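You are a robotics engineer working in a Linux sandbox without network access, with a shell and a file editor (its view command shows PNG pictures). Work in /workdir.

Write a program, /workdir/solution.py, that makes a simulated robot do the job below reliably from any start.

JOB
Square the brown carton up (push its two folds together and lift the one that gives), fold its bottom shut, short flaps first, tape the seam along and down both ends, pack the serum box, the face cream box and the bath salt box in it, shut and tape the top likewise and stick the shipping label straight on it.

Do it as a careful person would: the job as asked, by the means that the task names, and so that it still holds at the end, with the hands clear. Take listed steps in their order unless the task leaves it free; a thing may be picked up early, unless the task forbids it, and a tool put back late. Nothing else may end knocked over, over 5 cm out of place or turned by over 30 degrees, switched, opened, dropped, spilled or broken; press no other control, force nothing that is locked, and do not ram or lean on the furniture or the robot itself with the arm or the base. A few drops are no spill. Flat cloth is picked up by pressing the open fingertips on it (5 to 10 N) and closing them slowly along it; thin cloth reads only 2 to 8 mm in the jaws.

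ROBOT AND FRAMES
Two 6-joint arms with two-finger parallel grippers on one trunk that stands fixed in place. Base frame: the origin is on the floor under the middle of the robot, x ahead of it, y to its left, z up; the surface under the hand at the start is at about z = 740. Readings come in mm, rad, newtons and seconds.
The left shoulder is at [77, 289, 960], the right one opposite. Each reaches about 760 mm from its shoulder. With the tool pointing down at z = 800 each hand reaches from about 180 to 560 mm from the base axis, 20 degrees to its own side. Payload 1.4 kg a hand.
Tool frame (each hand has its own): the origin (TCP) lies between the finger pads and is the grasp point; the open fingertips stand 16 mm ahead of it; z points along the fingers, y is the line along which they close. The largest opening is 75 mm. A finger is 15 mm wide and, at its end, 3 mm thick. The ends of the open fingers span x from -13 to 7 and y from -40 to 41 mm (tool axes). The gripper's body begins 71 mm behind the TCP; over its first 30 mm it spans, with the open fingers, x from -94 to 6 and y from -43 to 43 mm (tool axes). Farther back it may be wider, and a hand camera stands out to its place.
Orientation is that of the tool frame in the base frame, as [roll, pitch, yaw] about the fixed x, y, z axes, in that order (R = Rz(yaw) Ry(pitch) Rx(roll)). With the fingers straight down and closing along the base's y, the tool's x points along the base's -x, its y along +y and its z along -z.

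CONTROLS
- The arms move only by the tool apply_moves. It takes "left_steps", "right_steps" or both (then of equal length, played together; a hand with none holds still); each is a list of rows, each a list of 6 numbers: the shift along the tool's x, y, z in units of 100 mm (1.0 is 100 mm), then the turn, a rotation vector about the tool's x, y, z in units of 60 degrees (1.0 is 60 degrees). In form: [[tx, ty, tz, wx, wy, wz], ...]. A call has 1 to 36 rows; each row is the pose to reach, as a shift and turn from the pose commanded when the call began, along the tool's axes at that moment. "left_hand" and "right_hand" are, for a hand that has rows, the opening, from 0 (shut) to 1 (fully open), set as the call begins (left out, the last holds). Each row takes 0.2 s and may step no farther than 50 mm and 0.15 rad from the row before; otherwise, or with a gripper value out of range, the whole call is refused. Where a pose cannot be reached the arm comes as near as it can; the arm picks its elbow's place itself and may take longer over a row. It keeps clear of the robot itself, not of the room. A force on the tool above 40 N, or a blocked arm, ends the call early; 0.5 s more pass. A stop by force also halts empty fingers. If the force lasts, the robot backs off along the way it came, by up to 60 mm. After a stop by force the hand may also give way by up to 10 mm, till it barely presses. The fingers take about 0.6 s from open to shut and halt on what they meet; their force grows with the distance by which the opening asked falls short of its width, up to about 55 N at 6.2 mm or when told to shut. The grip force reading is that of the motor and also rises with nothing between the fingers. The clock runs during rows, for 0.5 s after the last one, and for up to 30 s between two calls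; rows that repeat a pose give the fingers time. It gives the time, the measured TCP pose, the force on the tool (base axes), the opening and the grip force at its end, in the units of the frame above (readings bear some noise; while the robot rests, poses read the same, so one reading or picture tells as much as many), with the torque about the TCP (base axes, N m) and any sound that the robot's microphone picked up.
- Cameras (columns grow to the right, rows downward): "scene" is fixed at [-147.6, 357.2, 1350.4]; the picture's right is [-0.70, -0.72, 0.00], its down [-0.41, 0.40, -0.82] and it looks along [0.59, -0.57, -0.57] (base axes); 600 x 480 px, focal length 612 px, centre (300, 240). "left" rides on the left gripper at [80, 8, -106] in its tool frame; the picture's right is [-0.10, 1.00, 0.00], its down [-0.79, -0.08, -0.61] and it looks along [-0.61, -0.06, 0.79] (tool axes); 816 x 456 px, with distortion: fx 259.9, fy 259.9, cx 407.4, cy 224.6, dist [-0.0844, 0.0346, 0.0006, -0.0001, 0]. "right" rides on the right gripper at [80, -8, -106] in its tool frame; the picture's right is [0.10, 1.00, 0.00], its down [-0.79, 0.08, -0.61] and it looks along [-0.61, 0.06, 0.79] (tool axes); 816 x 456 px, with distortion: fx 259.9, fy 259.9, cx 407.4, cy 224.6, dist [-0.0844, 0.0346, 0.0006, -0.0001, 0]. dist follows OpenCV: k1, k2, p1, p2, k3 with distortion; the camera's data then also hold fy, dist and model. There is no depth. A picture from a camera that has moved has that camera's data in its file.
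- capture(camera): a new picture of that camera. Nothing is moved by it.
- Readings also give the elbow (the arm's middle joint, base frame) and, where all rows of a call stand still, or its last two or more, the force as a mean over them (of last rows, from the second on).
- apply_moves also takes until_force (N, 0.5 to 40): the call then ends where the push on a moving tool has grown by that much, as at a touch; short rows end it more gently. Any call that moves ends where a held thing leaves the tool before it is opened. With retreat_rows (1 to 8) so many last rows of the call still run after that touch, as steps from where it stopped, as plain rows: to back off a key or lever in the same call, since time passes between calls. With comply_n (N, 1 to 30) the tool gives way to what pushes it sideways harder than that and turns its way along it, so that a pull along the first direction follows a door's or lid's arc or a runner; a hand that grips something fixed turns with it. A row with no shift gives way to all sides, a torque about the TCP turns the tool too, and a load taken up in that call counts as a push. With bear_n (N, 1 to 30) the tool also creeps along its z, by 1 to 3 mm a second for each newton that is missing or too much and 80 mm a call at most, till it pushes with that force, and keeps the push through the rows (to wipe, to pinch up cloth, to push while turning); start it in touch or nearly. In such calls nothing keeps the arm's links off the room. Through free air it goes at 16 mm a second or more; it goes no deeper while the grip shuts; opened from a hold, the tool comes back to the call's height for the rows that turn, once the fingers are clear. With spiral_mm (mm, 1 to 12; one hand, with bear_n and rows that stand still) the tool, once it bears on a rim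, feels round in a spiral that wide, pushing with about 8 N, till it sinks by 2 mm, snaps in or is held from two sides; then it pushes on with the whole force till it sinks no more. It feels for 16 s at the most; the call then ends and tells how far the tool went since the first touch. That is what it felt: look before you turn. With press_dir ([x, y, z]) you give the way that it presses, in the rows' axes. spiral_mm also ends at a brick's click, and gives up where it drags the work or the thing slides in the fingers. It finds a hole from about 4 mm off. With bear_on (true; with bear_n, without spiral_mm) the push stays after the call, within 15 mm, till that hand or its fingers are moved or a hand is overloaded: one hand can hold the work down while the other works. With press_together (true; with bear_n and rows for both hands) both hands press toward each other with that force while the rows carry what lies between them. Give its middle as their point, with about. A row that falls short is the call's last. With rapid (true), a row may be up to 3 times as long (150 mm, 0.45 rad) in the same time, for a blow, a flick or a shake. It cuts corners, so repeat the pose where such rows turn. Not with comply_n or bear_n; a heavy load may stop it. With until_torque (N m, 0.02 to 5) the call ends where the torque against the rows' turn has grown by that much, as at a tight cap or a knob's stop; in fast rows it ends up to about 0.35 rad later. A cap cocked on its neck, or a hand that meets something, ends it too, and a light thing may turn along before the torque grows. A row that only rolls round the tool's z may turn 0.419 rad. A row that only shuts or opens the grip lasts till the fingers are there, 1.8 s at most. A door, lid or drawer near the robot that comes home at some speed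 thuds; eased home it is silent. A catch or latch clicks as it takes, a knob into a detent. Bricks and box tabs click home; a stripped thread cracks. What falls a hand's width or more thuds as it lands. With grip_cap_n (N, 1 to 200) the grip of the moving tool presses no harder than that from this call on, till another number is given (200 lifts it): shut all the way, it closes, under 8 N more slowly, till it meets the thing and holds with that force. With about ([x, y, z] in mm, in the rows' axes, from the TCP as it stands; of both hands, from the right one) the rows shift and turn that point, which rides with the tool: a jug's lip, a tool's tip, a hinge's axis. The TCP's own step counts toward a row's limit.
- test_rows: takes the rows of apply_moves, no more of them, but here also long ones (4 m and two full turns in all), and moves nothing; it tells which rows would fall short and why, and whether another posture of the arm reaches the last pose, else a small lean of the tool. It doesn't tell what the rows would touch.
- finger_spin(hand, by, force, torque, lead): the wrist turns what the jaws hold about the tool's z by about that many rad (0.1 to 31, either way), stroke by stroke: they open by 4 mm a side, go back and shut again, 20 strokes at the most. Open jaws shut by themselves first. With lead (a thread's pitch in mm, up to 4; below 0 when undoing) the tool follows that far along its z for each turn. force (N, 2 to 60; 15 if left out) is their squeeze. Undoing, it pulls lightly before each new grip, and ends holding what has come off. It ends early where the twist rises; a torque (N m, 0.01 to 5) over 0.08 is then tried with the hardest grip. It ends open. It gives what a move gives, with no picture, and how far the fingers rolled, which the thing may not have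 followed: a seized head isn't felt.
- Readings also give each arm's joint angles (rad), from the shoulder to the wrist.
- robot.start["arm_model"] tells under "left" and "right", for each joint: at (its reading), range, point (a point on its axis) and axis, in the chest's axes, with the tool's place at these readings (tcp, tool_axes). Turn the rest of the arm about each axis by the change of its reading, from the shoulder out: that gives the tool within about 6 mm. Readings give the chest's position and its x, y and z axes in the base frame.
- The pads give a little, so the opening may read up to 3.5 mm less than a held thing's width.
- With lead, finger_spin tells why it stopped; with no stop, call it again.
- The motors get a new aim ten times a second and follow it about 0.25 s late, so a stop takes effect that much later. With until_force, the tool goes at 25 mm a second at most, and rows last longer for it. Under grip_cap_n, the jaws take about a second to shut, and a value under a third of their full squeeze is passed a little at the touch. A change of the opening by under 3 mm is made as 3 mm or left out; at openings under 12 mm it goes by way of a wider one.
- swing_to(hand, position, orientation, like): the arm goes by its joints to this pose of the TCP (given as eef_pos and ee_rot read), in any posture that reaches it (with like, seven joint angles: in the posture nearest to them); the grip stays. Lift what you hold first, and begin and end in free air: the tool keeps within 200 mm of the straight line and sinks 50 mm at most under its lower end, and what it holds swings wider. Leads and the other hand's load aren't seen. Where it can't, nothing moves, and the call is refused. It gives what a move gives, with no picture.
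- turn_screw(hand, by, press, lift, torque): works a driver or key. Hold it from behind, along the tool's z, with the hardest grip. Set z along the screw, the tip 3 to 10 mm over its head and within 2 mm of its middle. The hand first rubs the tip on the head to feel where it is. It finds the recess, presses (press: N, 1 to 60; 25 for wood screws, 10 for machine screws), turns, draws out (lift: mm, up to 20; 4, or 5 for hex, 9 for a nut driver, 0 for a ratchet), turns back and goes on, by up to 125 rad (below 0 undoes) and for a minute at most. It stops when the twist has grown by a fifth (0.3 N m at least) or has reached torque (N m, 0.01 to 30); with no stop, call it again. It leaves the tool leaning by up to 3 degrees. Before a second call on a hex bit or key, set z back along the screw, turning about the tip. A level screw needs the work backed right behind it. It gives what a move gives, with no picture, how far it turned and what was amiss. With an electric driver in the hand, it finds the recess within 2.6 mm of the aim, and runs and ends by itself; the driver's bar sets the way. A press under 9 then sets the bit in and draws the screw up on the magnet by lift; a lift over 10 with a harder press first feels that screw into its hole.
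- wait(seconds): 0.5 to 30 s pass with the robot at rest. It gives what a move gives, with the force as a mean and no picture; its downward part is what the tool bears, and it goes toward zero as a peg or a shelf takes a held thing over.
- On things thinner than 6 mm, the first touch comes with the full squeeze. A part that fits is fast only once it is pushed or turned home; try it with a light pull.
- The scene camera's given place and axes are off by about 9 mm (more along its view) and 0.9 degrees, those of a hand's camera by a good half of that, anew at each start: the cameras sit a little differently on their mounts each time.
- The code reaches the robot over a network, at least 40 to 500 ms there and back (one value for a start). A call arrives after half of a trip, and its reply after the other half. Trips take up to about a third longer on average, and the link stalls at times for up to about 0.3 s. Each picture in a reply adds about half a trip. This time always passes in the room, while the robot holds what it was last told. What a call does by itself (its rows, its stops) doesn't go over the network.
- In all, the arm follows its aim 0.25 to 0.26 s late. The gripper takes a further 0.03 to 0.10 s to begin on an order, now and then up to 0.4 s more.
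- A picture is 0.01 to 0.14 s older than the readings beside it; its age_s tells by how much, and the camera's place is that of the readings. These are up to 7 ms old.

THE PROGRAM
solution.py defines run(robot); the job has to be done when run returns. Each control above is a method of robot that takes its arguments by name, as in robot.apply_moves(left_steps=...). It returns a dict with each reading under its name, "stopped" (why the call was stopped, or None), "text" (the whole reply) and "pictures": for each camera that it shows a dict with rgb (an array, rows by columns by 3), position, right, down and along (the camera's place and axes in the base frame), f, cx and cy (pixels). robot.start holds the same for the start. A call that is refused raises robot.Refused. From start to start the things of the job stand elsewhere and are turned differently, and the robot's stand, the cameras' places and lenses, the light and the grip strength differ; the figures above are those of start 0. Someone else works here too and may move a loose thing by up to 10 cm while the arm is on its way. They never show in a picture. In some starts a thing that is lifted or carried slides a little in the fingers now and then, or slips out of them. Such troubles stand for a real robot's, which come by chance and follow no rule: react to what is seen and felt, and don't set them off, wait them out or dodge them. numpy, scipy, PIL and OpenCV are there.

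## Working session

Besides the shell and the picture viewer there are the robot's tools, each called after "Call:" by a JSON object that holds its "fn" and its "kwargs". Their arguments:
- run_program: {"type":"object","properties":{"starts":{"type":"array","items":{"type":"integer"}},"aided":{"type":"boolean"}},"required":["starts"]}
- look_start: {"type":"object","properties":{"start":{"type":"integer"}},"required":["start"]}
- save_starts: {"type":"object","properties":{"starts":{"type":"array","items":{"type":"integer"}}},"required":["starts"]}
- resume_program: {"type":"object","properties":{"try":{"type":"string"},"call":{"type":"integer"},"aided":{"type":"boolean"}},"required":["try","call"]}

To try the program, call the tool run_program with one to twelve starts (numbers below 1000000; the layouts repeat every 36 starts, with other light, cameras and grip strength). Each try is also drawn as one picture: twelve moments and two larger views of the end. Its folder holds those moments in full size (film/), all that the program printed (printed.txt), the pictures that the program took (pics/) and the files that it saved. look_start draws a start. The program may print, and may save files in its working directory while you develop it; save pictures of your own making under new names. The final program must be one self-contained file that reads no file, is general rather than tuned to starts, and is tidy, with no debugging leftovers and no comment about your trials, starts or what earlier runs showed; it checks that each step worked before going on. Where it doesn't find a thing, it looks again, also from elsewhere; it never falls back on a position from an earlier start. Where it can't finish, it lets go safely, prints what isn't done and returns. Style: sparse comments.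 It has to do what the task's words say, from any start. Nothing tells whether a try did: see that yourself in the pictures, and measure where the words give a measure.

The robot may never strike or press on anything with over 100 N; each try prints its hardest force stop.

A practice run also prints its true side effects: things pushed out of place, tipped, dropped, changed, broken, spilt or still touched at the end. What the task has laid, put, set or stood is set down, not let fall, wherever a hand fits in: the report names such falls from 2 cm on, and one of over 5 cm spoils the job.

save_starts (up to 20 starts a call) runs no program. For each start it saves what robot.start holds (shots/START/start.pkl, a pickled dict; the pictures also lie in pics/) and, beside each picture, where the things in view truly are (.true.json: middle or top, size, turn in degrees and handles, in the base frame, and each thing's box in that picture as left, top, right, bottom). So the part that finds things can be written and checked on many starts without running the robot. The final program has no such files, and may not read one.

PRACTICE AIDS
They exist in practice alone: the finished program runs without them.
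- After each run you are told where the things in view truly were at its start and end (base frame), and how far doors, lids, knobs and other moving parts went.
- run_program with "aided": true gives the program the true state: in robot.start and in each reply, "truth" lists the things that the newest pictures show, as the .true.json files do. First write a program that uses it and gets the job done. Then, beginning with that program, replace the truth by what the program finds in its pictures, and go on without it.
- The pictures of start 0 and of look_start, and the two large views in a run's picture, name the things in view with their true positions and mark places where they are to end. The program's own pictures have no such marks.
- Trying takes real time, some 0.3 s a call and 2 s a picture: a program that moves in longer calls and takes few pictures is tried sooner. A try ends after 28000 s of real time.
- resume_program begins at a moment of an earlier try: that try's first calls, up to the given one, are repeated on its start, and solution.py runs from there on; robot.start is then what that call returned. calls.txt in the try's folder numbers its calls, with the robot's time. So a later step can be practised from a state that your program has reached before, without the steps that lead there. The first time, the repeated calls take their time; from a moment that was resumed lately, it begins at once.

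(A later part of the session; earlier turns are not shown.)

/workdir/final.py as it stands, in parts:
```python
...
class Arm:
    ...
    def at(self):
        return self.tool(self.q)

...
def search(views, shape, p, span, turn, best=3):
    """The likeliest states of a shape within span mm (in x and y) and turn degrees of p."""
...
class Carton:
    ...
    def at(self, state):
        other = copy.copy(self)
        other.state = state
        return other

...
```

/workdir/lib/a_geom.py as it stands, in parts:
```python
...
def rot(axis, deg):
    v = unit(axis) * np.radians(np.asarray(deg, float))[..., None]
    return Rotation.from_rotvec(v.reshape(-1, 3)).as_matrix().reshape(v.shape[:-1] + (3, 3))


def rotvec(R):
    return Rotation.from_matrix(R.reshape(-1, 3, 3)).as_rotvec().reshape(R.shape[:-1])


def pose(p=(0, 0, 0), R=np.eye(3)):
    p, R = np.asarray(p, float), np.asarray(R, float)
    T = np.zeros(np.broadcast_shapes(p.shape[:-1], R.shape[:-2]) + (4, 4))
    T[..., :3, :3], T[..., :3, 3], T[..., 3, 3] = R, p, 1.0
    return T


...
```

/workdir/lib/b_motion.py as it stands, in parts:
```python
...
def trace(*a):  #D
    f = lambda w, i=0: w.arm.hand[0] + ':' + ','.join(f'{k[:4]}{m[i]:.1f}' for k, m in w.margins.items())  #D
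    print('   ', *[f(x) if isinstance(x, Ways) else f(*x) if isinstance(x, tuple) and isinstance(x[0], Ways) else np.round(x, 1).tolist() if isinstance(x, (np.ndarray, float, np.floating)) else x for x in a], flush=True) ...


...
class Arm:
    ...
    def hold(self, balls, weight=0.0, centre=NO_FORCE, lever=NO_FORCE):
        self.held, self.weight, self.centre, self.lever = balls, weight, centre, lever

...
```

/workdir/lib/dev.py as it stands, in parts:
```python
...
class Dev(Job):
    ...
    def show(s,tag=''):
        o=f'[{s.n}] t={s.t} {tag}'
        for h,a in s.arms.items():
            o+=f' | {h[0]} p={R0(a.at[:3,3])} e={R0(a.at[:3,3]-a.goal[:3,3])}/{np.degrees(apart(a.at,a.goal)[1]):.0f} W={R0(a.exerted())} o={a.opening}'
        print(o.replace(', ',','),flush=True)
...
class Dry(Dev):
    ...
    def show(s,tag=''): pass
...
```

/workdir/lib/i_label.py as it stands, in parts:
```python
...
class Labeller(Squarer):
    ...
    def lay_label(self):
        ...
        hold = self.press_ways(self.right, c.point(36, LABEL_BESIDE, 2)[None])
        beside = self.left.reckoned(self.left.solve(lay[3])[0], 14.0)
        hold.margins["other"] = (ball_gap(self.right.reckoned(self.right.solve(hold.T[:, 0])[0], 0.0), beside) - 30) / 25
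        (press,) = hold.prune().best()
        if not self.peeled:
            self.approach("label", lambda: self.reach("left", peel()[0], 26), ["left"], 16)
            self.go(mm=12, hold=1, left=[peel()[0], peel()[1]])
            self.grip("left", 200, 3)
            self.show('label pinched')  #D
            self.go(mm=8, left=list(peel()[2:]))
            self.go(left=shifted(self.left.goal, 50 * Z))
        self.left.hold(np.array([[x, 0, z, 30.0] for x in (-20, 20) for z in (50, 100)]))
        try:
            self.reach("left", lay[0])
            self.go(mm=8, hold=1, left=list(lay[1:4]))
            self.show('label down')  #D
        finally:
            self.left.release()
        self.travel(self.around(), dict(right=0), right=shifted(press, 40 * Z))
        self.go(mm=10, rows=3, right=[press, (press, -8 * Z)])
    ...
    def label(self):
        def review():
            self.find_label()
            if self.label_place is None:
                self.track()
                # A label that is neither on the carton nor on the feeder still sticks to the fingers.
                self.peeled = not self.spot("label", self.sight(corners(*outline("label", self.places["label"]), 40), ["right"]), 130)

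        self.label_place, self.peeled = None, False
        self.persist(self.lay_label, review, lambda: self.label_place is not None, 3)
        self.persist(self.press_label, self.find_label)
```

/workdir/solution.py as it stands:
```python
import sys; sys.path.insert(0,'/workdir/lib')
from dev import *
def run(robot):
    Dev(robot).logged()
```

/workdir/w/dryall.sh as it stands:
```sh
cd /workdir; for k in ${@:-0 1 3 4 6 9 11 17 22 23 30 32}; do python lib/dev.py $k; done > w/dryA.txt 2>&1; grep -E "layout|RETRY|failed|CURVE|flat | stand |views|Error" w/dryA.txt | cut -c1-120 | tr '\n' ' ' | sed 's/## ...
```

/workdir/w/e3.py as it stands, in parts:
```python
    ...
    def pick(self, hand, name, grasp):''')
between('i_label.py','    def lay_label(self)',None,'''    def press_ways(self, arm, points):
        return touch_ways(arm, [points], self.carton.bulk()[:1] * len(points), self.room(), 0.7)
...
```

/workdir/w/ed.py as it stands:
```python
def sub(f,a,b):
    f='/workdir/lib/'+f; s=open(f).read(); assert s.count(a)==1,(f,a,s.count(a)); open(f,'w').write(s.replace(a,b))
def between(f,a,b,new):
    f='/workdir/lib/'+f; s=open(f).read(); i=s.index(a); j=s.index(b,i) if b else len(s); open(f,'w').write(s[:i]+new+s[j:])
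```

```bash
cd /workdir; for s in 1034 1019 170 174; do echo == $s; grep -nE "label" runs/113_start$s/log.txt | cut -c1-200; done
```

```text
== 1034
6:    label [629, -33, 6] [0.3, 0.2, -0.3] [0.73, 256.0, 1.35]
246:[407] t=830.7 real=2018 cpu=124    ===== sticking the label on
249:[409] spot label 50 [628, -32, 5] err [-1, 1, -1] [0.94, 18.0, 1.0]
250:[411] t=841.4 label pinched | l p=[574,-45,832] e=[3,-7,15]/3 W=[-1,1,-1] o=0.2 | r p=[300,-381,980] e=[0,-1,0]/0 W=[0,0,0] o=0.0
251:[415] t=851.5 label down | l p=[454,-163,865] e=[0,-1,0]/0 W=[0,0,0] o=0.1 | r p=[300,-381,979] e=[0,-1,-1]/0 W=[0,0,0] o=0.0
252:[419] t=860.4 label free | l p=[410,-117,882] e=[-1,0,-3]/0 W=[0,1,0] o=14.2 | r p=[516,-236,860] e=[0,-1,-2]/0 W=[0,0,-7] o=0.0
255:    label on carton [0.2, 44.2] 4.4 0.4 1.2
== 1019
6:    label [606, -30, 13] [-0.3, 0.7, -0.9] [0.68, 308.0, 1.33]
236:[396] t=889.8 real=2147 cpu=119    ===== sticking the label on
239:[398] spot label 50 [602, -31, 13] err [-5, 0, 0] [0.71, 18.0, 1.0]
240:[400] t=899.8 label pinched | l p=[550,-44,825] e=[2,-1,8]/2 W=[1,0,-1] o=0.3 | r p=[301,-379,979] e=[1,1,-1]/0 W=[0,0,1] o=0.0
241:[404] t=910.7 label down | l p=[480,-168,865] e=[0,0,0]/0 W=[0,0,0] o=0.3 | r p=[301,-379,979] e=[1,1,-1]/0 W=[0,0,1] o=0.0
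242:[408] t=919.7 label free | l p=[436,-121,881] e=[-1,1,-4]/0 W=[0,0,0] o=14.2 | r p=[541,-240,858] e=[-1,0,-4]/1 W=[0,0,-7] o=0.0
245:    label on carton [4.3, 40.7] 1.5 0.4 1.1
== 170
6:    label [629, -31, 7] [0.0, 1.1, 0.8] [0.71, 266.0, 1.36]
236:[391] t=834.1 real=2062 cpu=116    ===== sticking the label on
239:[393] spot label 50 [637, -48, 6] err [7, -16, 0] [0.76, 18.0, 1.0]
242:[397] spot label 130 [630, -30, 7] err [0, 2, 1] [0.61, 40.0, 1.24]
243:[400] t=855.2 label pinched | l p=[575,-40,829] e=[3,-3,12]/3 W=[0,-1,-2] o=0.3 | r p=[297,-379,978] e=[-3,1,-2]/1 W=[0,0,1] o=0.0
244:[404] t=865.4 label down | l p=[449,-165,868] e=[0,-1,3]/1 W=[0,0,0] o=0.3 | r p=[296,-379,978] e=[-4,1,-2]/1 W=[0,0,1] o=0.0
245:[408] t=873.9 label free | l p=[404,-118,882] e=[0,1,-3]/0 W=[0,0,0] o=14.3 | r p=[512,-231,859] e=[-2,2,-3]/0 W=[-1,0,-7] o=0.0
248:    label on carton [1.3, 38.3] 0.8 0.5 1.2
== 174
6:    label [583, 185, -19] [0.8, 0.3, 0.5] [0.64, 256.0, 1.29]
249:[412] t=933.5 real=2316 cpu=120    ===== sticking the label on
252:[414] spot label 50 [581, 187, -20] err [-1, 2, 0] [0.86, 15.0, 1.0]
253:[416] t=944.8 label pinched | l p=[530,202,828] e=[3,-2,11]/3 W=[1,0,-3] o=0.3 | r p=[298,-379,980] e=[-2,1,0]/0 W=[0,0,0] o=0.0
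254:[420] t=956.1 label down | l p=[481,-143,878] e=[3,-1,13]/2 W=[0,0,-1] o=0.3 | r p=[298,-379,980] e=[-2,1,0]/0 W=[0,0,0] o=0.0
255:[424] t=965.7 label free | l p=[436,-94,883] e=[0,2,-2]/1 W=[-1,0,0] o=14.3 | r p=[537,-214,859] e=[-2,0,-3]/1 W=[0,0,-7] o=0.0
258:    label on carton [-1.0, 43.6] -1.9 0.6 1.2
```

```bash
cd /workdir; sed -n 405,422p runs/113_start1034/calls.txt | cut -c1-300; cat lib/dev.py
```

```text
405 830.7 s apply_moves
406 830.7 s capture
407 830.8 s capture
408 837.8 s apply_moves
409 837.8 s capture
410 839.9 s apply_moves
411 841.4 s apply_moves
412 845.4 s apply_moves
413 846.4 s apply_moves
414 848.5 s apply_moves
415 851.5 s apply_moves
416 854.5 s apply_moves
417 856.5 s apply_moves
418 857.8 s apply_moves
419 860.4 s apply_moves
420 861.8 s apply_moves
421 863.1 s apply_moves
422 864.7 s apply_moves
"""Development-only helpers: logging, truth comparison, dry runs."""
import sys, pickle, time, os, zlib
sys.path.insert(0,'/workdir/w')
from j_job import *
np.set_printoptions(precision=1,suppress=True,linewidth=200)
TRUE={"flat carton":("brown carton",0),"gun":("red tape gun",0),"label":("shipping label",90),**{n:(n,0) for n in SIZES}}
R1=lambda x: np.round(np.asarray(x,float),1).tolist()
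R0=lambda x: np.round(np.asarray(x,float)).astype(int).tolist()
class Dev(Job):
    fallback=False; n=0; t=0; G=np.eye(4); truth={}; nview=0
    def __init__(s,robot):
        super().__init__(robot); s.all_truth={t['name']:t for t in robot.start.get('truth',[])}; s.t0=time.time()
    def logged(s,step=None):
        out,sys.stdout=sys.stdout,open('log.txt','w',buffering=1)
        try: (step or s.run)()
        except BaseException:
            import traceback; print(traceback.format_exc())
        finally: sys.stdout=out
        L=[l for l in open('log.txt').read().split('\n') if any(k in l for k in ('failed','RETRY','MOVED','AGAIN','done','Error'))]
        print(f'calls {s.n} t {s.t} truth used',open('log.txt').read().count('TRUTH USED'),*[l.strip()[:70] for l in L[-5:]],sep=' | ')
    def resume(s,state):
        s.__dict__.update(pickle.load(open('/workdir/runs/'+state+'.pkl','rb'))); s.n=int(state.split('state')[1])
        s.robot.start['pictures']=pickle.load(open('/workdir/shots/%d/start.pkl'%(int(re.search(r'start(\d+)',state)[1])%36),'rb'))['pictures']
        for a in s.arms.values(): a.__dict__.setdefault('gripping',False)
        return s
    def call(s,name,**args):
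        r=super().call(name,**args); s.n+=1; s.t=r.get('t',s.t)
        if r.get('truth'): s.truth={**s.truth,**{t['name']:t for t in r['truth']}}; s.all_truth.update(s.truth)
        extra=[l for l in r['text'].split('\n') if l and not l.startswith(('left_','right_','chest','t:','stops so far','stopped')) and 'allow a turn' not in l and name!='capture']
        extra=[e for e in extra if not e.startswith('heard: rip')]
        if r['stopped'] or extra: print('   #',s.n,r['stopped'] or '',*[e[:160] for e in extra],flush=True)
        return r
    def play(s,paths,*a,**k):
        for h,p in paths.items():
            if p:
                Q=np.array([q for q,_ in p]); over=np.maximum(Q-Q_HI,Q_LO-Q); over[:,2]=np.maximum(over[:,2],0.42-Q[:,2]); i,m=np.unravel_index(over.argmax(),over.shape)
                if over.max()>0.0:
                    f=sys._getframe(1); names=[]
                    while f and len(names)<3: names.append(f'{f.f_code.co_name}:{f.f_lineno}'); f=f.f_back
                    print('    LIMIT',h[0],'q%d'%(m+1),round(float(over.max()),2),f'{i+1}/{len(Q)}',*names,flush=True)
        return super().play(paths,*a,**k)
    def works(s,name,step):
        print(f'[{s.n}] t={s.t} real={time.time()-s.t0:.0f} cpu={time.process_time():.0f}',end=''); s.save(); return super().works(name,step)
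    def save(s):
        if not isinstance(s,Dry): pickle.dump({k:v for k,v in s.__dict__.items() if k not in('robot',)},open(f'state{s.n}.pkl','wb'))
    def look(s,*hands):
        s.truth={}; return super().look(*hands)
    def log(s,kind,views,**more):
        V=[]
        for v in views:
            d=copy.copy(v.__dict__); d['png']=cv2.imencode('.png',d.pop('rgb'))[1]; d.pop('log'); d.pop('free'); V.append(d)
        pickle.dump(dict(kind=kind,views=V,truth=s.truth,G=s.G,things=s.things(),places=s.places,carton=s.carton,**more),open(f'log{s.n}_{kind}.pkl','wb')); s.save()
    def true_place(s,name,truth=None):
        n,d=TRUE[name]; t=(truth or s.truth).get(n)
        if t: return np.r_[put(s.G,t['centre'])[:2],t['yaw']+d+bearing(s.G[:,0])]
    def surveyed(s,found,views):
        N=[n for n in found if s.true_place(n,s.all_truth) is not None and n!='gun' and is_sure(n,*found[n][1:])]
        if len(N)>1:
            A=np.array([s.true_place(n,s.all_truth)[:2] for n in N]); B=np.array([found[n][0][:2] for n in N]); a,b=A-A.mean(0),B-B.mean(0)
            th=np.degrees(np.arctan2((a[:,0]*b[:,1]-a[:,1]*b[:,0]).sum(),(a*b).sum()))
            s.G=pose(np.r_[B.mean(0),0],rot(Z,th))@pose(np.r_[-A.mean(0),0]); print('    gauge',R0(B.mean(0)-A.mean(0)),R1(th),'edge',s.edge)
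        for n,f in found.items():
            t=s.true_place(n,s.all_truth); print('   ',n,R0(f[0]),None if t is None else R1(np.r_[(f[0]-t)[:2],wrap(f[0][2]-t[2],SHAPES[n].period)]),np.round(f[1:],2).tolist())
        s.truth=s.all_truth; s.log('survey',views,edge=s.edge,clutter=s.clutter)
    def spotted(s,name,views,span,turn,p,marks,close=False):
        t=s.true_place(name); s.log('spot',views,name=name,span=span,turn=turn,p=p,marks=marks,true=t); e=None
        if t is not None: e=np.r_[(p-t)[:2],wrap(p[2]-t[2],SHAPES[name].period)]
        print(f'[{s.n}] spot',name,span,R0(p),'err',None if e is None else R0(e),np.round(marks,2).tolist(),flush=True)
        if s.fallback and not close and e is not None and (np.abs(e*[1,1,2]).max()>14 or not is_sure(name,*marks)) and np.abs(t-s.places[name])[:2].max()<span:
            print('    TRUTH USED'); return p-e,(1,99,1)
        return p,marks
    def true_carton(s,c=None):
        c=c or s.carton; T=s.truth; end='bottom' if c.rim>900 else 'top'
        fl={k:T.get(f'brown carton {k} {end} flap') for k in('left','right','front','back')}; fl={k:t for k,t in fl.items() if t}
        lg=[k for k in('front','back') if k in fl]; sh=[k for k in('left','right') if k in fl]
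        if not lg or not sh or len(lg)+len(sh)<3: return None
        piv={k:put(s.G,t['pivot']) for k,t in fl.items()}; ax={k:spun(s.G,t['axis']) for k,t in fl.items()}
        mid=np.mean([piv[k] for k in (lg if len(lg)==2 else sh)],0)
        u=unit(piv['left']-piv['right']) if len(sh)==2 else unit(ax[lg[0]]); u=u*np.sign(u@c.u); yaw=bearing(u); v=heading(yaw+90)
        lying=abs(ax[sh[0]][2])>.3; up=Z if lying else v
        w=unit(piv['front']-piv['back']) if len(lg)==2 else unit(ax[sh[0]]); w=w*np.sign(w@up); shear=np.degrees(np.arcsin(w@u))
        ang=dict(c.angle)
        for k in sh: ang['R' if (piv[k]-mid)@u>0 else 'L']=fl[k]['now']
        for k in lg: ang['B' if (piv[k]-mid)@up>0 else 'F']=fl[k]['now']
        if lying!=isinstance(c,Lying): print('    TRUE lying',lying); return None
        if lying: mid=mid+(50.5 if len(lg)==2 else 46.5)*v-76.7*w
        elif abs(mid[2]-c.rim)>12: print('    TRUE rim',mid[2]); return None
        return np.r_[mid[:2],yaw,shear,[ang[k] for k in 'LRFB']]
    def tracked(s,views,span,turn,fits):
        c,share,count=max(fits,key=lambda f:f[1]); p=c.state; t=s.true_carton(c); k=c
        for k in [f[0] for f in fits if t is None and type(f[0])!=type(c)][:1]: t=s.true_carton(k)
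        s.log('track',views,span=span,turn=turn,p=p,marks=(share,count),true=t,found=c,kind_true=k)
        print(f'[{s.n}] t={s.t} track',type(c).__name__,R0(p),'err',None if t is None else R0(p-t),round(share,2),count,len(fits),flush=True)
        if s.fallback and t is not None and (np.abs((p-t)*[1,1,2,2,.6,.6,.7,.7]).max()>14 or k is not c):
            print('    TRUTH USED'); return k.at(t),1,99
        return c,share,count
    def tape_seen(s,views,seam,ends):
        print(f'[{s.n}] TAPE',np.round([seam,*ends],2).tolist(),flush=True); s.log('tape',views,p=s.carton.state,true=None)
    def confirmed(s,views,p,share,count):
        t=s.true_carton(); s.log('confirm',views,p=p,marks=(share,count),true=t)
        print(f'[{s.n}] confirm',R0((p-s.carton.state)[:3]),round(share,2),count,'true',None if t is None else R0((t-s.carton.state)[:3]),flush=True)
    def held_seen(s,views,seen,p,share,count):
        c=s.carton; keep=dict(s.truth); s.call('capture',camera='scene'); t=s.true_carton(); s.log('held',views,p=p,marks=(share,count),true=t,seen=seen)
        lat=lambda p: R0([(Sealed(p,c.rim).point(u,0)-c.point(u,0))@c.v for u in (-113,113)])
        print(f'[{s.n}] HELD lateral above',lat(seen.state),'seen',lat(p),round(share,2),count,'true',None if t is None else lat(t),flush=True)
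    def show(s,tag=''):
        o=f'[{s.n}] t={s.t} {tag}'
        for h,a in s.arms.items():
            o+=f' | {h[0]} p={R0(a.at[:3,3])} e={R0(a.at[:3,3]-a.goal[:3,3])}/{np.degrees(apart(a.at,a.goal)[1]):.0f} W={R0(a.exerted())} o={a.opening}'
        print(o.replace(', ',','),flush=True)
    def roller(s,tag):
        c=s.carton; d=put(s.right.at,s.right.lever)-c.point(0,0); G=s.right.at@inv(s.grasp)
        print(f'[{s.n}] {tag} roller',round(d@c.u),round(d@c.v),round(d[2]),'beta',round(np.degrees(np.arctan2(-G[2,0],G[:3,0]@c.u))),'skew',round(np.degrees(np.arcsin(G[:3,2]@c.u))),round(np.degrees(np.arcsin(G[2,2]))),'F',R0(s.right.exerted()@np.c_[c.u,c.v,Z]),flush=True)
        if -130<d@c.u<-100 and -60<d[2]<-25 or 100<d@c.u<140 and -50<d[2]<-25 or -80<d@c.u<-48 and d[2]<20:
            s.truth={}
            for cam in ('scene','right'): s.call('capture',camera=cam)
            g=s.truth.get('red tape gun'); t=s.true_carton()
            print('      truly',None if t is None else R0((t-c.state)[:3]),'rim',[x['pivot'][2] for k,x in s.truth.items() if 'flap' in k and ('front' in k or 'back' in k) and x['pivot'][2]>c.rim-20],'gun',g and (R0((put(s.G,g['centre'])-G[:3,3])@G[:3,:3]),g['tilt'],g['foot_top_z']),flush=True)
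class Stub:
    class Refused(Exception): pass
    def __init__(s): s.start=pickle.load(open('/workdir/shots/19/start.pkl','rb'))
class Dry(Dev):
    """no robot: the arms arrive where they're told and the things stay as believed"""
    quiet=True
    def call(s,name,**args):
        s.n+=1
        if name=='apply_moves':
            k=max(len(v) for kk,v in args.items() if kk.endswith('_steps')); s.t=round(s.t+k*.2+.9,1)
            for a in s.arms.values():
                a.q=a.aim; a.opening=a.width
            if s.right.width==0 and s.fake: s.right.opening=s.fake
            if s.left.width==0 and s.fake: s.left.opening=s.fake
        return {'stopped':None,'text':'heard: rip','pictures':{}}
    fake=0
    def pick(s,hand,name,grasp): s.fake=SIZES[name][1]; super().pick(hand,name,grasp); s.fake=0
    def pinch(s,p): s.fake=3; super().pinch(p); s.fake=0
    def take_gun(s,*g): s.fake=22; super().take_gun(*g); s.fake=0
    def look(s,*hands): s.t+=.5*len(hands); s.nview+=len(hands); return []
    def spot(s,*a,**k): return True
    def glimpse(s,n,*h): s.look(*h); return True
    def track(s,*o,**k): s.sight(corners(*s.carton.bulk()[0],22),**k)
    def check_tape(s): s.track(rise=50,swings=(0,100)); s.taped=True; d=(s.right.goal@s.right.mount)[:3,3]-s.carton.point(0,0); print('    eye',R0([d@s.carton.u,d@s.carton.v,d[2]]))
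    def track_squared(s): s.track()
    def approach_carton(s,go,hands): go(); s.look(*hands); return s.carton
    def held_seen(s,*a): pass
    def find_label(s): s.sight(corners(*s.carton.bulk()[0],0),rise=70); s.label_place=np.r_[s.carton.point(0,37)[:2],s.carton.yaw]
    def show(s,tag=''): pass
    def roller(s,tag): pass
    def survey(s):
        D=pickle.load(open(f'/workdir/w/layout{s.layout}.pkl','rb')); s.places=dict(D['T']); s.edge=D['edge']; s.clutter=D['cl']+[box([500,{0:-944,1:-854,9:-794,17:-896,30:-797,32:-860}.get(int(s.layout),-980)-100,900],np.eye(3),[800,100,700])]
        s.places['label'][2]=wrap(s.places['label'][2],180)
        s.travel(UNSEEN,**{h:fk(h,SURVEY[-1]) for h in HANDS})
    def curve(s,*a,**k):
        Q,short=super().curve(*a,**k)
        if short>8: print('    CURVE short',round(float(short)),sys._getframe(2).f_code.co_name,sys._getframe(3).f_code.co_name,sys._getframe(4).f_code.co_name)
        return Q,short
if __name__=='__main__':
    for k in sys.argv[1:]:
        print('######## layout',k); j=Dry(Stub()); j.layout=k; j.run(); print('views',j.nview,'calls',j.n,'t',j.t)
```

```bash
cd /workdir; cat > w/t_lab.py <<'E'
import re,glob,sys,numpy as np
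R=[]
for f in sorted(sum([glob.glob(f'/workdir/runs/{p}_start*/log.txt') for p in sys.argv[1:]],[])):
    T=open(f).read()
    m=re.search(r'^    label \[(.*?)\] \[(.*?)\]',T,re.M); a=re.findall(r'label pinched \| l p=\[(.*?)\] e=\[(.*?)\]/(\d+)',T); d=re.findall(r'label down \| l p=\[(.*?)\] e=\[(.*?)\]/(\d+)',T); o=re.findall(r'label on carton \[(.*?)\] (\S+)',T)
    if not(m and a and o and d): continue
    yaw=np.radians(eval(m[1])[2]); e=np.array(eval(a[-1][1])); lat=-e[0]*np.sin(yaw)+e[1]*np.cos(yaw); e2=np.array(eval(d[-1][1])); lat2=(e2[0]+e2[1])*.707
    R.append([lat,lat2,eval(m[2])[2],e[2],float(o[0][1])]); print(f.split('/')[-2],eval(m[1]),'yawerr',eval(m[2])[2],'pinch',e,a[-1][2],'lat %.1f'%lat,'down',e2,'lat %.1f'%lat2,'->',o[0])
R=np.array(R); print(np.corrcoef(R.T)[-1].round(2), R[:,-1].mean(), R[:,-1].std()); A=np.c_[R[:,:-1],np.ones(len(R))]; x=np.linalg.lstsq(A,R[:,-1],rcond=None)[0]; print(x.round(2),(A@x-R[:,-1]).std())
E
python w/t_lab.py 113 107 106 105 104 103 102 101 100 | tail -62
```

```text
101_start110 (575, -27, -19) yawerr 0.0 pinch [ 3 -1 12] 2 lat 0.0 down [1 0 1] lat 0.7 -> ('1.6, 38.9', '-1.1')
101_start111 (620, 38, -24) yawerr 0.2 pinch [ 5 -1 13] 2 lat 1.1 down [-1 -1  1] lat -1.4 -> ('-1.9, 37.2', '-1.4')
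101_start112 (514, -69, -4) yawerr -0.8 pinch [ 3 -1 12] 2 lat -0.8 down [2 0 3] lat 1.4 -> ('1.4, 40.9', '-0.9')
101_start113 (579, 215, 17) yawerr 0.4 pinch [ 3  0 10] 3 lat -0.9 down [-3 -1  0] lat -2.8 -> ('-3.6, 35.9', '-1.1')
101_start114 (529, -16, 1) yawerr 0.5 pinch [ 4 -1 13] 2 lat -1.1 down [ 0 -2  4] lat -1.4 -> ('1.8, 37.9', '-0.9')
101_start116 (626, 181, -15) yawerr 0.0 pinch [ 4  0 12] 2 lat 1.0 down [ 0 -1  1] lat -0.7 -> ('3.4, 34.3', '-0.0')
101_start123 (669, -4, -4) yawerr -0.2 pinch [ 3 -1 13] 2 lat -0.8 down [-1 -1  2] lat -1.4 -> ('1.5, 36.7', '-1.4')
101_start128 (620, -28, 0) yawerr -0.2 pinch [ 2 -1 11] 3 lat -1.0 down [0 0 2] lat 0.0 -> ('2.9, 37.7', '0.3')
101_start131 (527, -2, 20) yawerr -0.4 pinch [ 2  0 12] 2 lat -0.7 down [ 0 -1  2] lat -0.7 -> ('2.6, 41.0', '-0.6')
101_start137 (488, 0, 15) yawerr -0.4 pinch [ 3 -2 11] 2 lat -2.7 down [ 0 -2  1] lat -1.4 -> ('2.4, 38.6', '-1.2')
101_start148 (514, -69, -4) yawerr -0.9 pinch [ 3  0 13] 2 lat 0.2 down [ 0 -1  2] lat -0.7 -> ('0.5, 39.5', '-1.0')
101_start149 (576, 214, 16) yawerr 0.1 pinch [ 1 -1  9] 2 lat -1.2 down [-1 -1  2] lat -1.4 -> ('4.3, 37.0', '-0.4')
103_start110 (575, -27, -19) yawerr -0.1 pinch [ 3 -1 12] 3 lat 0.0 down [0 0 2] lat 0.0 -> ('0.4, 39.6', '-1.6')
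103_start112 (513, -68, -3) yawerr -0.5 pinch [ 3 -1 12] 3 lat -0.8 down [1 0 1] lat 0.7 -> ('2.8, 40.1', '-0.9')
103_start113 (578, 217, 16) yawerr -0.1 pinch [ 3  0 10] 2 lat -0.8 down [0 0 2] lat 0.0 -> ('3.2, 38.8', '-0.6')
103_start114 (528, -14, 1) yawerr 0.4 pinch [ 1 -3 14] 3 lat -3.0 down [-2 -2  4] lat -2.8 -> ('1.7, 35.8', '-1.8')
103_start116 (625, 180, -15) yawerr 0.7 pinch [ 4 -1 11] 2 lat 0.1 down [ 0 -1  2] lat -0.7 -> ('1.6, 34.7', '-0.8')
103_start128 (620, -28, 1) yawerr 0.2 pinch [ 4 -2 11] 2 lat -2.1 down [0 1 1] lat 0.7 -> ('-0.4, 38.5', '0.6')
103_start137 (487, 0, 15) yawerr -0.4 pinch [ 3 -2 11] 2 lat -2.7 down [-1 -3  3] lat -2.8 -> ('-0.1, 37.1', '-0.8')
103_start148 (516, -69, -3) yawerr -0.5 pinch [ 2 -2 12] 2 lat -1.9 down [ 0 -1  3] lat -0.7 -> ('0.9, 41.5', '-1.2')
103_start46 (607, 134, 13) yawerr 0.3 pinch [ 3 -1 13] 2 lat -1.6 down [ 0 -1  1] lat -0.7 -> ('2.2, 40.1', '-1.2')
107_start40 (513, -70, -4) yawerr -0.8 pinch [ 2 -2 13] 2 lat -1.9 down [ 0 -1  4] lat -0.7 -> ('1.7, 40.6', '-0.9')
107_start48 (668, 70, 11) yawerr 0.3 pinch [ 2 -1 15] 2 lat -1.4 down [ 1 -1  3] lat 0.0 -> ('7.9, 40.6', '-1.2')
107_start49 (567, 39, 20) yawerr -0.3 pinch [ 3 -1 12] 2 lat -2.0 down [ 1 -1  2] lat 0.0 -> ('1.8, 39.8', '-0.6')
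107_start50 (616, -1, -20) yawerr -0.2 pinch [ 4 -3 11] 2 lat -1.5 down [-1 -1  1] lat -1.4 -> ('1.3, 39.8', '-0.4')
107_start52 (678, 61, -8) yawerr -0.2 pinch [ 2  0 12] 2 lat 0.3 down [ 0 -1  0] lat -0.7 -> ('1.7, 38.3', '-1.3')
107_start53 (632, 59, 24) yawerr 0.3 pinch [ 4 -1 13] 2 lat -2.5 down [-2 -1  0] lat -2.1 -> ('3.7, 39.2', '-0.8')
107_start54 (643, 147, 18) yawerr 0.4 pinch [ 4 -2 12] 2 lat -3.1 down [ 0 -1  1] lat -0.7 -> ('0.5, 41.6', '-0.8')
107_start55 (532, 127, 1) yawerr 0.2 pinch [ 4 -2 11] 2 lat -2.1 down [0 0 1] lat 0.0 -> ('0.1, 39.0', '-0.8')
107_start57 (616, 95, 14) yawerr 0.1 pinch [ 5 -1 14] 3 lat -2.2 down [ 1 -1  4] lat 0.0 -> ('2.8, 41.2', '-1.2')
107_start58 (633, 163, 6) yawerr 0.5 pinch [ 3 -1 10] 2 lat -1.3 down [-1 -1  1] lat -1.4 -> ('-2.3, 37.5', '-1.0')
107_start65 (489, 0, 14) yawerr -0.4 pinch [ 1 -1 12] 2 lat -1.2 down [-1 -1  2] lat -1.4 -> ('5.1, 37.4', '-0.4')
107_start76 (514, -69, -4) yawerr -0.1 pinch [ 2 -2 12] 2 lat -1.9 down [ 0 -1  3] lat -0.7 -> ('2.3, 38.2', '-1.6')
113_start1010 (575, -26, -19) yawerr 0.0 pinch [ 3  0 12] 2 lat 1.0 down [0 0 2] lat 0.0 -> ('0.9, 39.6', '-1.3')
113_start1012 (513, -69, -4) yawerr -0.8 pinch [ 3 -2 12] 3 lat -1.8 down [0 0 3] lat 0.0 -> ('1.1, 42.1', '-1.1')
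113_start1014 (530, -16, 1) yawerr 0.5 pinch [ 4 -1 12] 2 lat -1.1 down [ 1 -1  3] lat 0.0 -> ('3.1, 42.3', '-1.2')
113_start1019 (606, -30, 13) yawerr -0.9 pinch [ 2 -1  8] 2 lat -1.4 down [0 0 0] lat 0.0 -> ('4.3, 40.7', '1.5')
113_start1023 (671, -4, -5) yawerr -0.9 pinch [ 3 -1 13] 2 lat -0.7 down [ 0 -1  2] lat -0.7 -> ('1.6, 39.4', '-0.1')
113_start1031 (528, -1, 21) yawerr -0.1 pinch [ 4 -1 14] 3 lat -2.4 down [2 0 2] lat 1.4 -> ('4.2, 45.1', '-0.5')
113_start1034 (629, -33, 6) yawerr -0.3 pinch [ 3 -7 15] 3 lat -7.3 down [ 0 -1  0] lat -0.7 -> ('0.2, 44.2', '4.4')
113_start1037 (489, 0, 15) yawerr -0.2 pinch [ 3 -1 11] 2 lat -1.7 down [-1 -1  1] lat -1.4 -> ('0.9, 38.0', '-0.9')
113_start1041 (680, 76, -2) yawerr 1.1 pinch [ 3 -1 13] 2 lat -0.9 down [-1 -2  2] lat -2.1 -> ('1.8, 36.5', '-1.7')
113_start168 (494, 121, 1) yawerr -0.2 pinch [ 4 -3 11] 2 lat -3.1 down [-1 -2  1] lat -2.1 -> ('0.5, 43.3', '-1.2')
113_start170 (629, -31, 7) yawerr 0.8 pinch [ 3 -3 12] 3 lat -3.3 down [ 0 -1  3] lat -0.7 -> ('1.3, 38.3', '0.8')
113_start174 (583, 185, -19) yawerr 0.5 pinch [ 3 -2 11] 3 lat -0.9 down [ 3 -1 13] lat 1.4 -> ('-1.0, 43.6', '-1.9')
[-0.55  0.11 -0.21 -0.01  1.  ] -0.7155555555555555 1.017612795944084
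[-0.44  0.18 -0.35 -0.1  -0.03] 0.7970615389897786
```

```bash
cd /workdir/w; python - <<'E'
from ed import *
sub('i_label.py','''            self.show('label pinched')  #D
''','''            self.show('label pinched')  #D
            self.askew = rotvec(self.left.at[:3, :3] @ peel()[1][:3, :3].T)[2]
            trace('askew', np.degrees(self.askew))  #D
''')
sub('i_label.py','''        self.left.hold(np.array([[x, 0, z, 30.0]''','''        lay = pose(lay[:, :3, 3], rot(Z, np.clip(np.degrees(self.askew), -5, 5)) @ lay[:, :3, :3])
        self.left.hold(np.array([[x, 0, z, 30.0]''')
sub('i_label.py','''self.label_place, self.peeled = None, False''','''self.label_place, self.peeled, self.askew = None, False, 0.0''')
E
cd ..; grep -n "def rotvec" -A8 lib/a_geom.py; grep -n "def rot(" -A8 lib/a_geom.py;  grep -n "def pose" -A8 lib/a_geom.py; bash w/dryall.sh 0; grep -E "askew|done|Trace" w/dryA.txt; cat w/build.py
```

```text
34:def rotvec(R):
35-    return Rotation.from_matrix(R.reshape(-1, 3, 3)).as_rotvec().reshape(R.shape[:-1])
36-
37-
38-def pose(p=(0, 0, 0), R=np.eye(3)):
39-    p, R = np.asarray(p, float), np.asarray(R, float)
40-    T = np.zeros(np.broadcast_shapes(p.shape[:-1], R.shape[:-2]) + (4, 4))
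41-    T[..., :3, :3], T[..., :3, 3], T[..., 3, 3] = R, p, 1.0
42-    return T
29:def rot(axis, deg):
30-    v = unit(axis) * np.radians(np.asarray(deg, float))[..., None]
31-    return Rotation.from_rotvec(v.reshape(-1, 3)).as_matrix().reshape(v.shape[:-1] + (3, 3))
32-
33-
34-def rotvec(R):
35-    return Rotation.from_matrix(R.reshape(-1, 3, 3)).as_rotvec().reshape(R.shape[:-1])
36-
37-
38:def pose(p=(0, 0, 0), R=np.eye(3)):
39-    p, R = np.asarray(p, float), np.asarray(R, float)
40-    T = np.zeros(np.broadcast_shapes(p.shape[:-1], R.shape[:-2]) + (4, 4))
41-    T[..., :3, :3], T[..., :3, 3], T[..., 3, 3] = R, p, 1.0
42-    return T
43-
44-
45-def inv(T):
46-    return np.linalg.inv(T)

layout 0 stand 917 [452,-210,-48] 0.9 2 stand 843 [476,-232,-48] 0.9 1.5 flat [471,-199,-131] [463,-224,-74] 1.3 views 80 calls 285 t 774 
    askew -0.0
done
"""lib/*.py -> one file (default /workdir/final.py)"""
import re,sys,ast
order='a_geom b_motion b2_cam b3_find b4_carton b5_look c_flaps d_tape f_turn g_pack h_square i_label j_job'.split()
out='"""Squares up, folds, tapes, packs and labels a shipping carton with two arms and their hand cameras."""\n'
for f in order:
    L=[l for l in open(f'/workdir/lib/{f}.py').read().split('\n') if not l.endswith('#D') and not re.match(r'from \w+ import \*',l)]
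    out+='\n'.join(L).strip('\n')+'\n\n\n'
out=out.rstrip('\n')+'\n'
out=re.sub(r'\n{4,}','\n\n\n',out)
ast.parse(out)
open(sys.argv[1] if len(sys.argv)>1 else '/workdir/final.py','w').write(out)
print(out.count('\n'),'lines', len(out),'chars')
```

```bash
cd /workdir; python w/build.py; cp final.py solution.py; cp final.py old/final_v3.py; cp -r lib old/lib_114; grep -nE "trace\(|self\.show\(|open\(|pickle|#D" solution.py; python -c "import solution"
```

```text
2566 lines 134465 chars
```

Call:
{"fn": "run_program", "kwargs": {"starts": [156,157,158,159,160,161,162,163,164,165,166,167]}}

```text
start 156: the program ran to its end; ended at 921 s after 437 calls; force stops 0; side effects: none; picture: runs/114_start156/film.png
truly, at the start (base frame, mm): brown carton middle [546.0, -181.0, 742.0], turned -116.0 degrees; serum box middle [423.0, 122.0, 759.0], turned -105.0 degrees; brown carton inside top [506.0, -161.0, 818.0], turned -116.0 degrees; face cream box middle [492.0, 244.0, 760.0], turned -87.0 degrees; bath salt box middle [557.0, 131.0, 756.0], turned 22.0 degrees; shipping label middle [677.0, 83.0, 815.0], turned -78.0 degrees; brown carton back bottom flap middle [400.0, -276.0, 751.0], turned to 0.0 degrees (shut 90.0, open 0.0); brown carton right bottom flap middle [388.0, -309.0, 744.0], turned to -0.0 degrees (shut 90.0, open 0.0); brown carton front bottom flap middle [467.0, -142.0, 742.0], turned to 0.0 degrees (shut 90.0, open 0.0); brown carton back wall middle [479.0, -315.0, 751.0], turned to 178.0 degrees (shut 90.0, open 0.0); brown carton left bottom flap middle [486.0, -112.0, 748.0], turned to 0.0 degrees (shut 90.0, open 0.0); brown carton left wall middle [562.0, -150.0, 748.0], turned to 2.0 degrees (shut 90.0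, open 0.0); brown carton back top flap middle [559.0, -355.0, 751.0], turned to 0.0 degrees (shut 90.0, open 0.0); brown carton front top flap middle [626.0, -220.0, 742.0], turned to 0.0 degrees (shut 90.0, open 0.0); brown carton left top flap middle [638.0, -187.0, 748.0], turned to 0.0 degrees (shut 90.0, open 0.0)
truly, at the end (base frame, mm): brown carton middle [539.0, -170.0, 792.0], turned -45.0 degrees; shipping label middle [514.0, -201.0, 845.0], turned -135.0 degrees; brown carton back top flap middle [461.0, -255.0, 843.0], turned to 90.3 degrees (shut 90.0, open 0.0); brown carton back wall middle [434.0, -282.0, 792.0], turned to 92.0 degrees (shut 90.0, open 0.0); brown carton left top flap middle [436.0, -173.0, 839.0], turned to 90.0 degrees (shut 90.0, open 0.0); brown carton right top flap middle [538.0, -280.0, 838.0], turned to 91.6 degrees (shut 90.0, open 0.0); brown carton front top flap middle [512.0, -197.0, 843.0], turned to 90.3 degrees (shut 90.0, open 0.0); brown carton left wall middle [408.0, -147.0, 792.0], turned to 88.0 degrees (shut 90.0, open 0.0); brown carton right wall middle [566.0, -306.0, 792.0], turned to 88.0 degrees (shut 90.0, open 0.0); red tape gun middle [540.0, -555.0, 769.0], turned -21.0 degrees
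truly, parts that move: brown carton back bottom flap turns from 90 (shut) to 0 (open) degrees: 0 at the start, -21.3 to 90.3 on the way, 90 at the end; brown carton right bottom flap turns from 90 (shut) to 0 (open) degrees: -0 at the start, -0 to 161.8 on the way, 89.8 at the end; brown carton front bottom flap turns from 90 (shut) to 0 (open) degrees: 0 at the start, -13.2 to 90.3 on the way, 90 at the end; brown carton back wall turns from 90 (shut) to 0 (open) degrees: 178 at the start, 45 to 178 on the way, 92 at the end; brown carton left bottom flap turns from 90 (shut) to 0 (open) degrees: 0 at the start, 0 to 159.2 on the way, 89.7 at the end; brown carton left wall turns from 90 (shut) to 0 (open) degrees: 2 at the start, 2 to 135 on the way, 88 at the end; brown carton back top flap turns from 90 (shut) to 0 (open) degrees: 0 at the start, -11.9 to 90.4 on the way, 90.3 at the end; brown carton front top flap turns from 90 (shut) to 0 (open) degrees: 0 at the start, -14 to 90.3 on the way, 90.3 at the end
breaking off: the tape does not take
done

start 157: the program ran to its end; ended at 853 s after 402 calls; force stops 0; side effects: none; picture: runs/114_start157/film.png
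truly, at the start (base frame, mm): brown carton middle [446.0, -189.0, 742.0], turned -98.0 degrees; serum box middle [320.0, 27.0, 759.0], turned 180.0 degrees; brown carton inside top [402.0, -183.0, 818.0], turned -98.0 degrees; face cream box middle [386.0, 127.0, 760.0], turned -80.0 degrees; bath salt box middle [440.0, 18.0, 756.0], turned 40.0 degrees; shipping label middle [571.0, 38.0, 815.0], turned -70.0 degrees; brown carton left bottom flap middle [367.0, -142.0, 748.0], turned to 0.0 degrees (shut 90.0, open 0.0); brown carton front bottom flap middle [358.0, -176.0, 742.0], turned to 0.0 degrees (shut 90.0, open 0.0); brown carton back bottom flap middle [336.0, -325.0, 751.0], turned to 0.0 degrees (shut 90.0, open 0.0); brown carton left wall middle [451.0, -155.0, 748.0], turned to 2.0 degrees (shut 90.0, open 0.0); brown carton right bottom flap middle [335.0, -360.0, 744.0], turned to -0.0 degrees (shut 90.0, open 0.0); brown carton back wall middle [424.0, -338.0, 751.0], turned to 178.0 degrees (shut 90.0, open 0.0); brown carton left top flap middle [535.0, -167.0, 748.0], turned to 0.0 degrees (shut 90.0, open 0.0); brown carton front top flap middle [534.0, -202.0, 742.0], turned to 0.0 degrees (shut 90.0, open 0.0); brown carton back top flap middle [512.0, -351.0, 751.0], turned to 0.0 degrees (shut 90.0, open 0.0); face oil bottle middle [650.0, 505.0, 777.0], turned -90.0 degrees
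truly, at the end (base frame, mm): brown carton middle [546.0, -176.0, 792.0], turned -45.0 degrees; shipping label middle [524.0, -206.0, 845.0], turned -135.0 degrees; brown carton back top flap middle [467.0, -260.0, 843.0], turned to 90.2 degrees (shut 90.0, open 0.0); brown carton back wall middle [440.0, -287.0, 792.0], turned to 91.8 degrees (shut 90.0, open 0.0); brown carton left top flap middle [442.0, -178.0, 839.0], turned to 90.0 degrees (shut 90.0, open 0.0); brown carton right top flap middle [544.0, -284.0, 839.0], turned to 90.0 degrees (shut 90.0, open 0.0); brown carton front top flap middle [519.0, -203.0, 843.0], turned to 90.3 degrees (shut 90.0, open 0.0); brown carton left wall middle [414.0, -152.0, 792.0], turned to 88.2 degrees (shut 90.0, open 0.0); brown carton right wall middle [572.0, -311.0, 792.0], turned to 88.2 degrees (shut 90.0, open 0.0); red tape gun middle [480.0, -603.0, 769.0], turned 21.0 degrees; face oil bottle middle [650.0, 505.0, 777.0], turned -90.0 degrees; pink pyjama shorts middle [671.0, 284.0, 781.0], its own corners (two of the hem, then the upper outer ends) [[627.0, 299.0, 745.0], [635.0, 188.0, 746.0], [748.0, 184.0, 745.0], [770.0, 313.0, 747.0]], the middle of its top edge [699.0, 218.0, 745.0], 17% lying open; washing basket middle [675.0, 264.0, 780.0], turned -90.0 degrees
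truly, parts that move: brown carton left bottom flap turns from 90 (shut) to 0 (open) degrees: 0 at the start, 0 to 159.4 on the way, 89.7 at the end; brown carton front bottom flap turns from 90 (shut) to 0 (open) degrees: 0 at the start, -12.1 to 90.4 on the way, 90 at the end; brown carton back bottom flap turns from 90 (shut) to 0 (open) degrees: 0 at the start, -24.7 to 90.5 on the way, 90 at the end; brown carton left wall turns from 90 (shut) to 0 (open) degrees: 2 at the start, 2 to 135 on the way, 88.2 at the end; brown carton right bottom flap turns from 90 (shut) to 0 (open) degrees: -0 at the start, -0 to 163.2 on the way, 89.9 at the end; brown carton back wall turns from 90 (shut) to 0 (open) degrees: 178 at the start, 45 to 178 on the way, 91.8 at the end; brown carton left top flap turns from 90 (shut) to 0 (open) degrees: 0 at the start, -14.1 to 161.1 on the way, 90 at the end; brown carton front top flap turns from 90 (shut) to 0 (open) degrees: 0 at the start, -21.4 to 90.3 on the way, 90.3 at the end
done

start 158: the program ran to its end; ended at 868 s after 398 calls; force stops 0; side effects: none; picture: runs/114_start158/film.png
truly, at the start (base frame, mm): brown carton middle [533.0, -303.0, 742.0], turned -84.0 degrees; serum box middle [350.0, -42.0, 759.0], turned -73.0 degrees; brown carton inside top [489.0, -308.0, 818.0], turned -84.0 degrees; face cream box middle [473.0, 95.0, 760.0], turned -79.0 degrees; bath salt box middle [448.0, -61.0, 756.0], turned 97.0 degrees; shipping label middle [628.0, -13.0, 815.0], turned -111.0 degrees; brown carton left bottom flap middle [445.0, -278.0, 748.0], turned to 0.0 degrees (shut 90.0, open 0.0); brown carton front bottom flap middle [445.0, -313.0, 742.0], turned to 0.0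 degrees (shut 90.0, open 0.0); brown carton left wall middle [529.0, -268.0, 748.0], turned to 2.0 degrees (shut 90.0, open 0.0); brown carton back bottom flap middle [461.0, -462.0, 751.0], turned to 0.0 degrees (shut 90.0, open 0.0); brown carton right bottom flap middle [469.0, -497.0, 744.0], turned to -0.0 degrees (shut 90.0, open 0.0); brown carton left top flap middle [613.0, -259.0, 748.0], turned to 0.0 degrees (shut 90.0, open 0.0); brown carton back wall middle [550.0, -452.0, 751.0], turned to 178.0 degrees (shut 90.0, open 0.0); brown carton front top flap middle [621.0, -293.0, 742.0], turned to 0.0 degrees (shut 90.0, open 0.0); brown carton right wall middle [554.0, -487.0, 744.0], turned to 2.0 degrees (shut 90.0, open 0.0); face oil bottle middle [700.0, 455.0, 777.0], turned -90.0 degrees
truly, at the end (base frame, mm): brown carton middle [551.0, -181.0, 792.0], turned -46.0 degrees; shipping label middle [528.0, -212.0, 845.0], turned -135.0 degrees; brown carton back top flap middle [472.0, -266.0, 843.0], turned to 90.4 degrees (shut 90.0, open 0.0); brown carton back wall middle [445.0, -292.0, 792.0], turned to 91.9 degrees (shut 90.0, open 0.0); brown carton left top flap middle [447.0, -183.0, 836.0], turned to 94.5 degrees (shut 90.0, open 0.0); brown carton right top flap middle [549.0, -290.0, 836.0], turned to 94.7 degrees (shut 90.0, open 0.0); brown carton front top flap middle [524.0, -208.0, 843.0], turned to 90.5 degrees (shut 90.0, open 0.0); brown carton left wall middle [420.0, -157.0, 792.0], turned to 88.1 degrees (shut 90.0, open 0.0); brown carton right wall middle [576.0, -317.0, 792.0], turned to 88.1 degrees (shut 90.0, open 0.0); red tape gun middle [489.0, -651.0, 769.0], turned 22.0 degrees; face oil bottle middle [700.0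, 455.0, 777.0], turned -90.0 degrees
truly, parts that move: brown carton left bottom flap turns from 90 (shut) to 0 (open) degrees: 0 at the start, 0 to 162.2 on the way, 89.7 at the end; brown carton front bottom flap turns from 90 (shut) to 0 (open) degrees: 0 at the start, -12.1 to 90.3 on the way, 90 at the end; brown carton left wall turns from 90 (shut) to 0 (open) degrees: 2 at the start, 2 to 135 on the way, 88.1 at the end; brown carton back bottom flap turns from 90 (shut) to 0 (open) degrees: 0 at the start, -26.7 to 90 on the way, 90 at the end; brown carton right bottom flap turns from 90 (shut) to 0 (open) degrees: -0 at the start, -0 to 160 on the way, 89.7 at the end; brown carton left top flap turns from 90 (shut) to 0 (open) degrees: 0 at the start, -14 to 161.1 on the way, 94.5 at the end; brown carton back wall turns from 90 (shut) to 0 (open) degrees: 178 at the start, 45 to 178 on the way, 91.9 at the end; brown carton front top flap turns from 90 (shut) to 0 (open) degrees: 0 at the start, -14.7 to 90.5 on the way, 90.5 at the end
done

start 159: the program ran to its end; ended at 1025 s after 429 calls; force stops 0; side effects: none; picture: runs/114_start159/film.png
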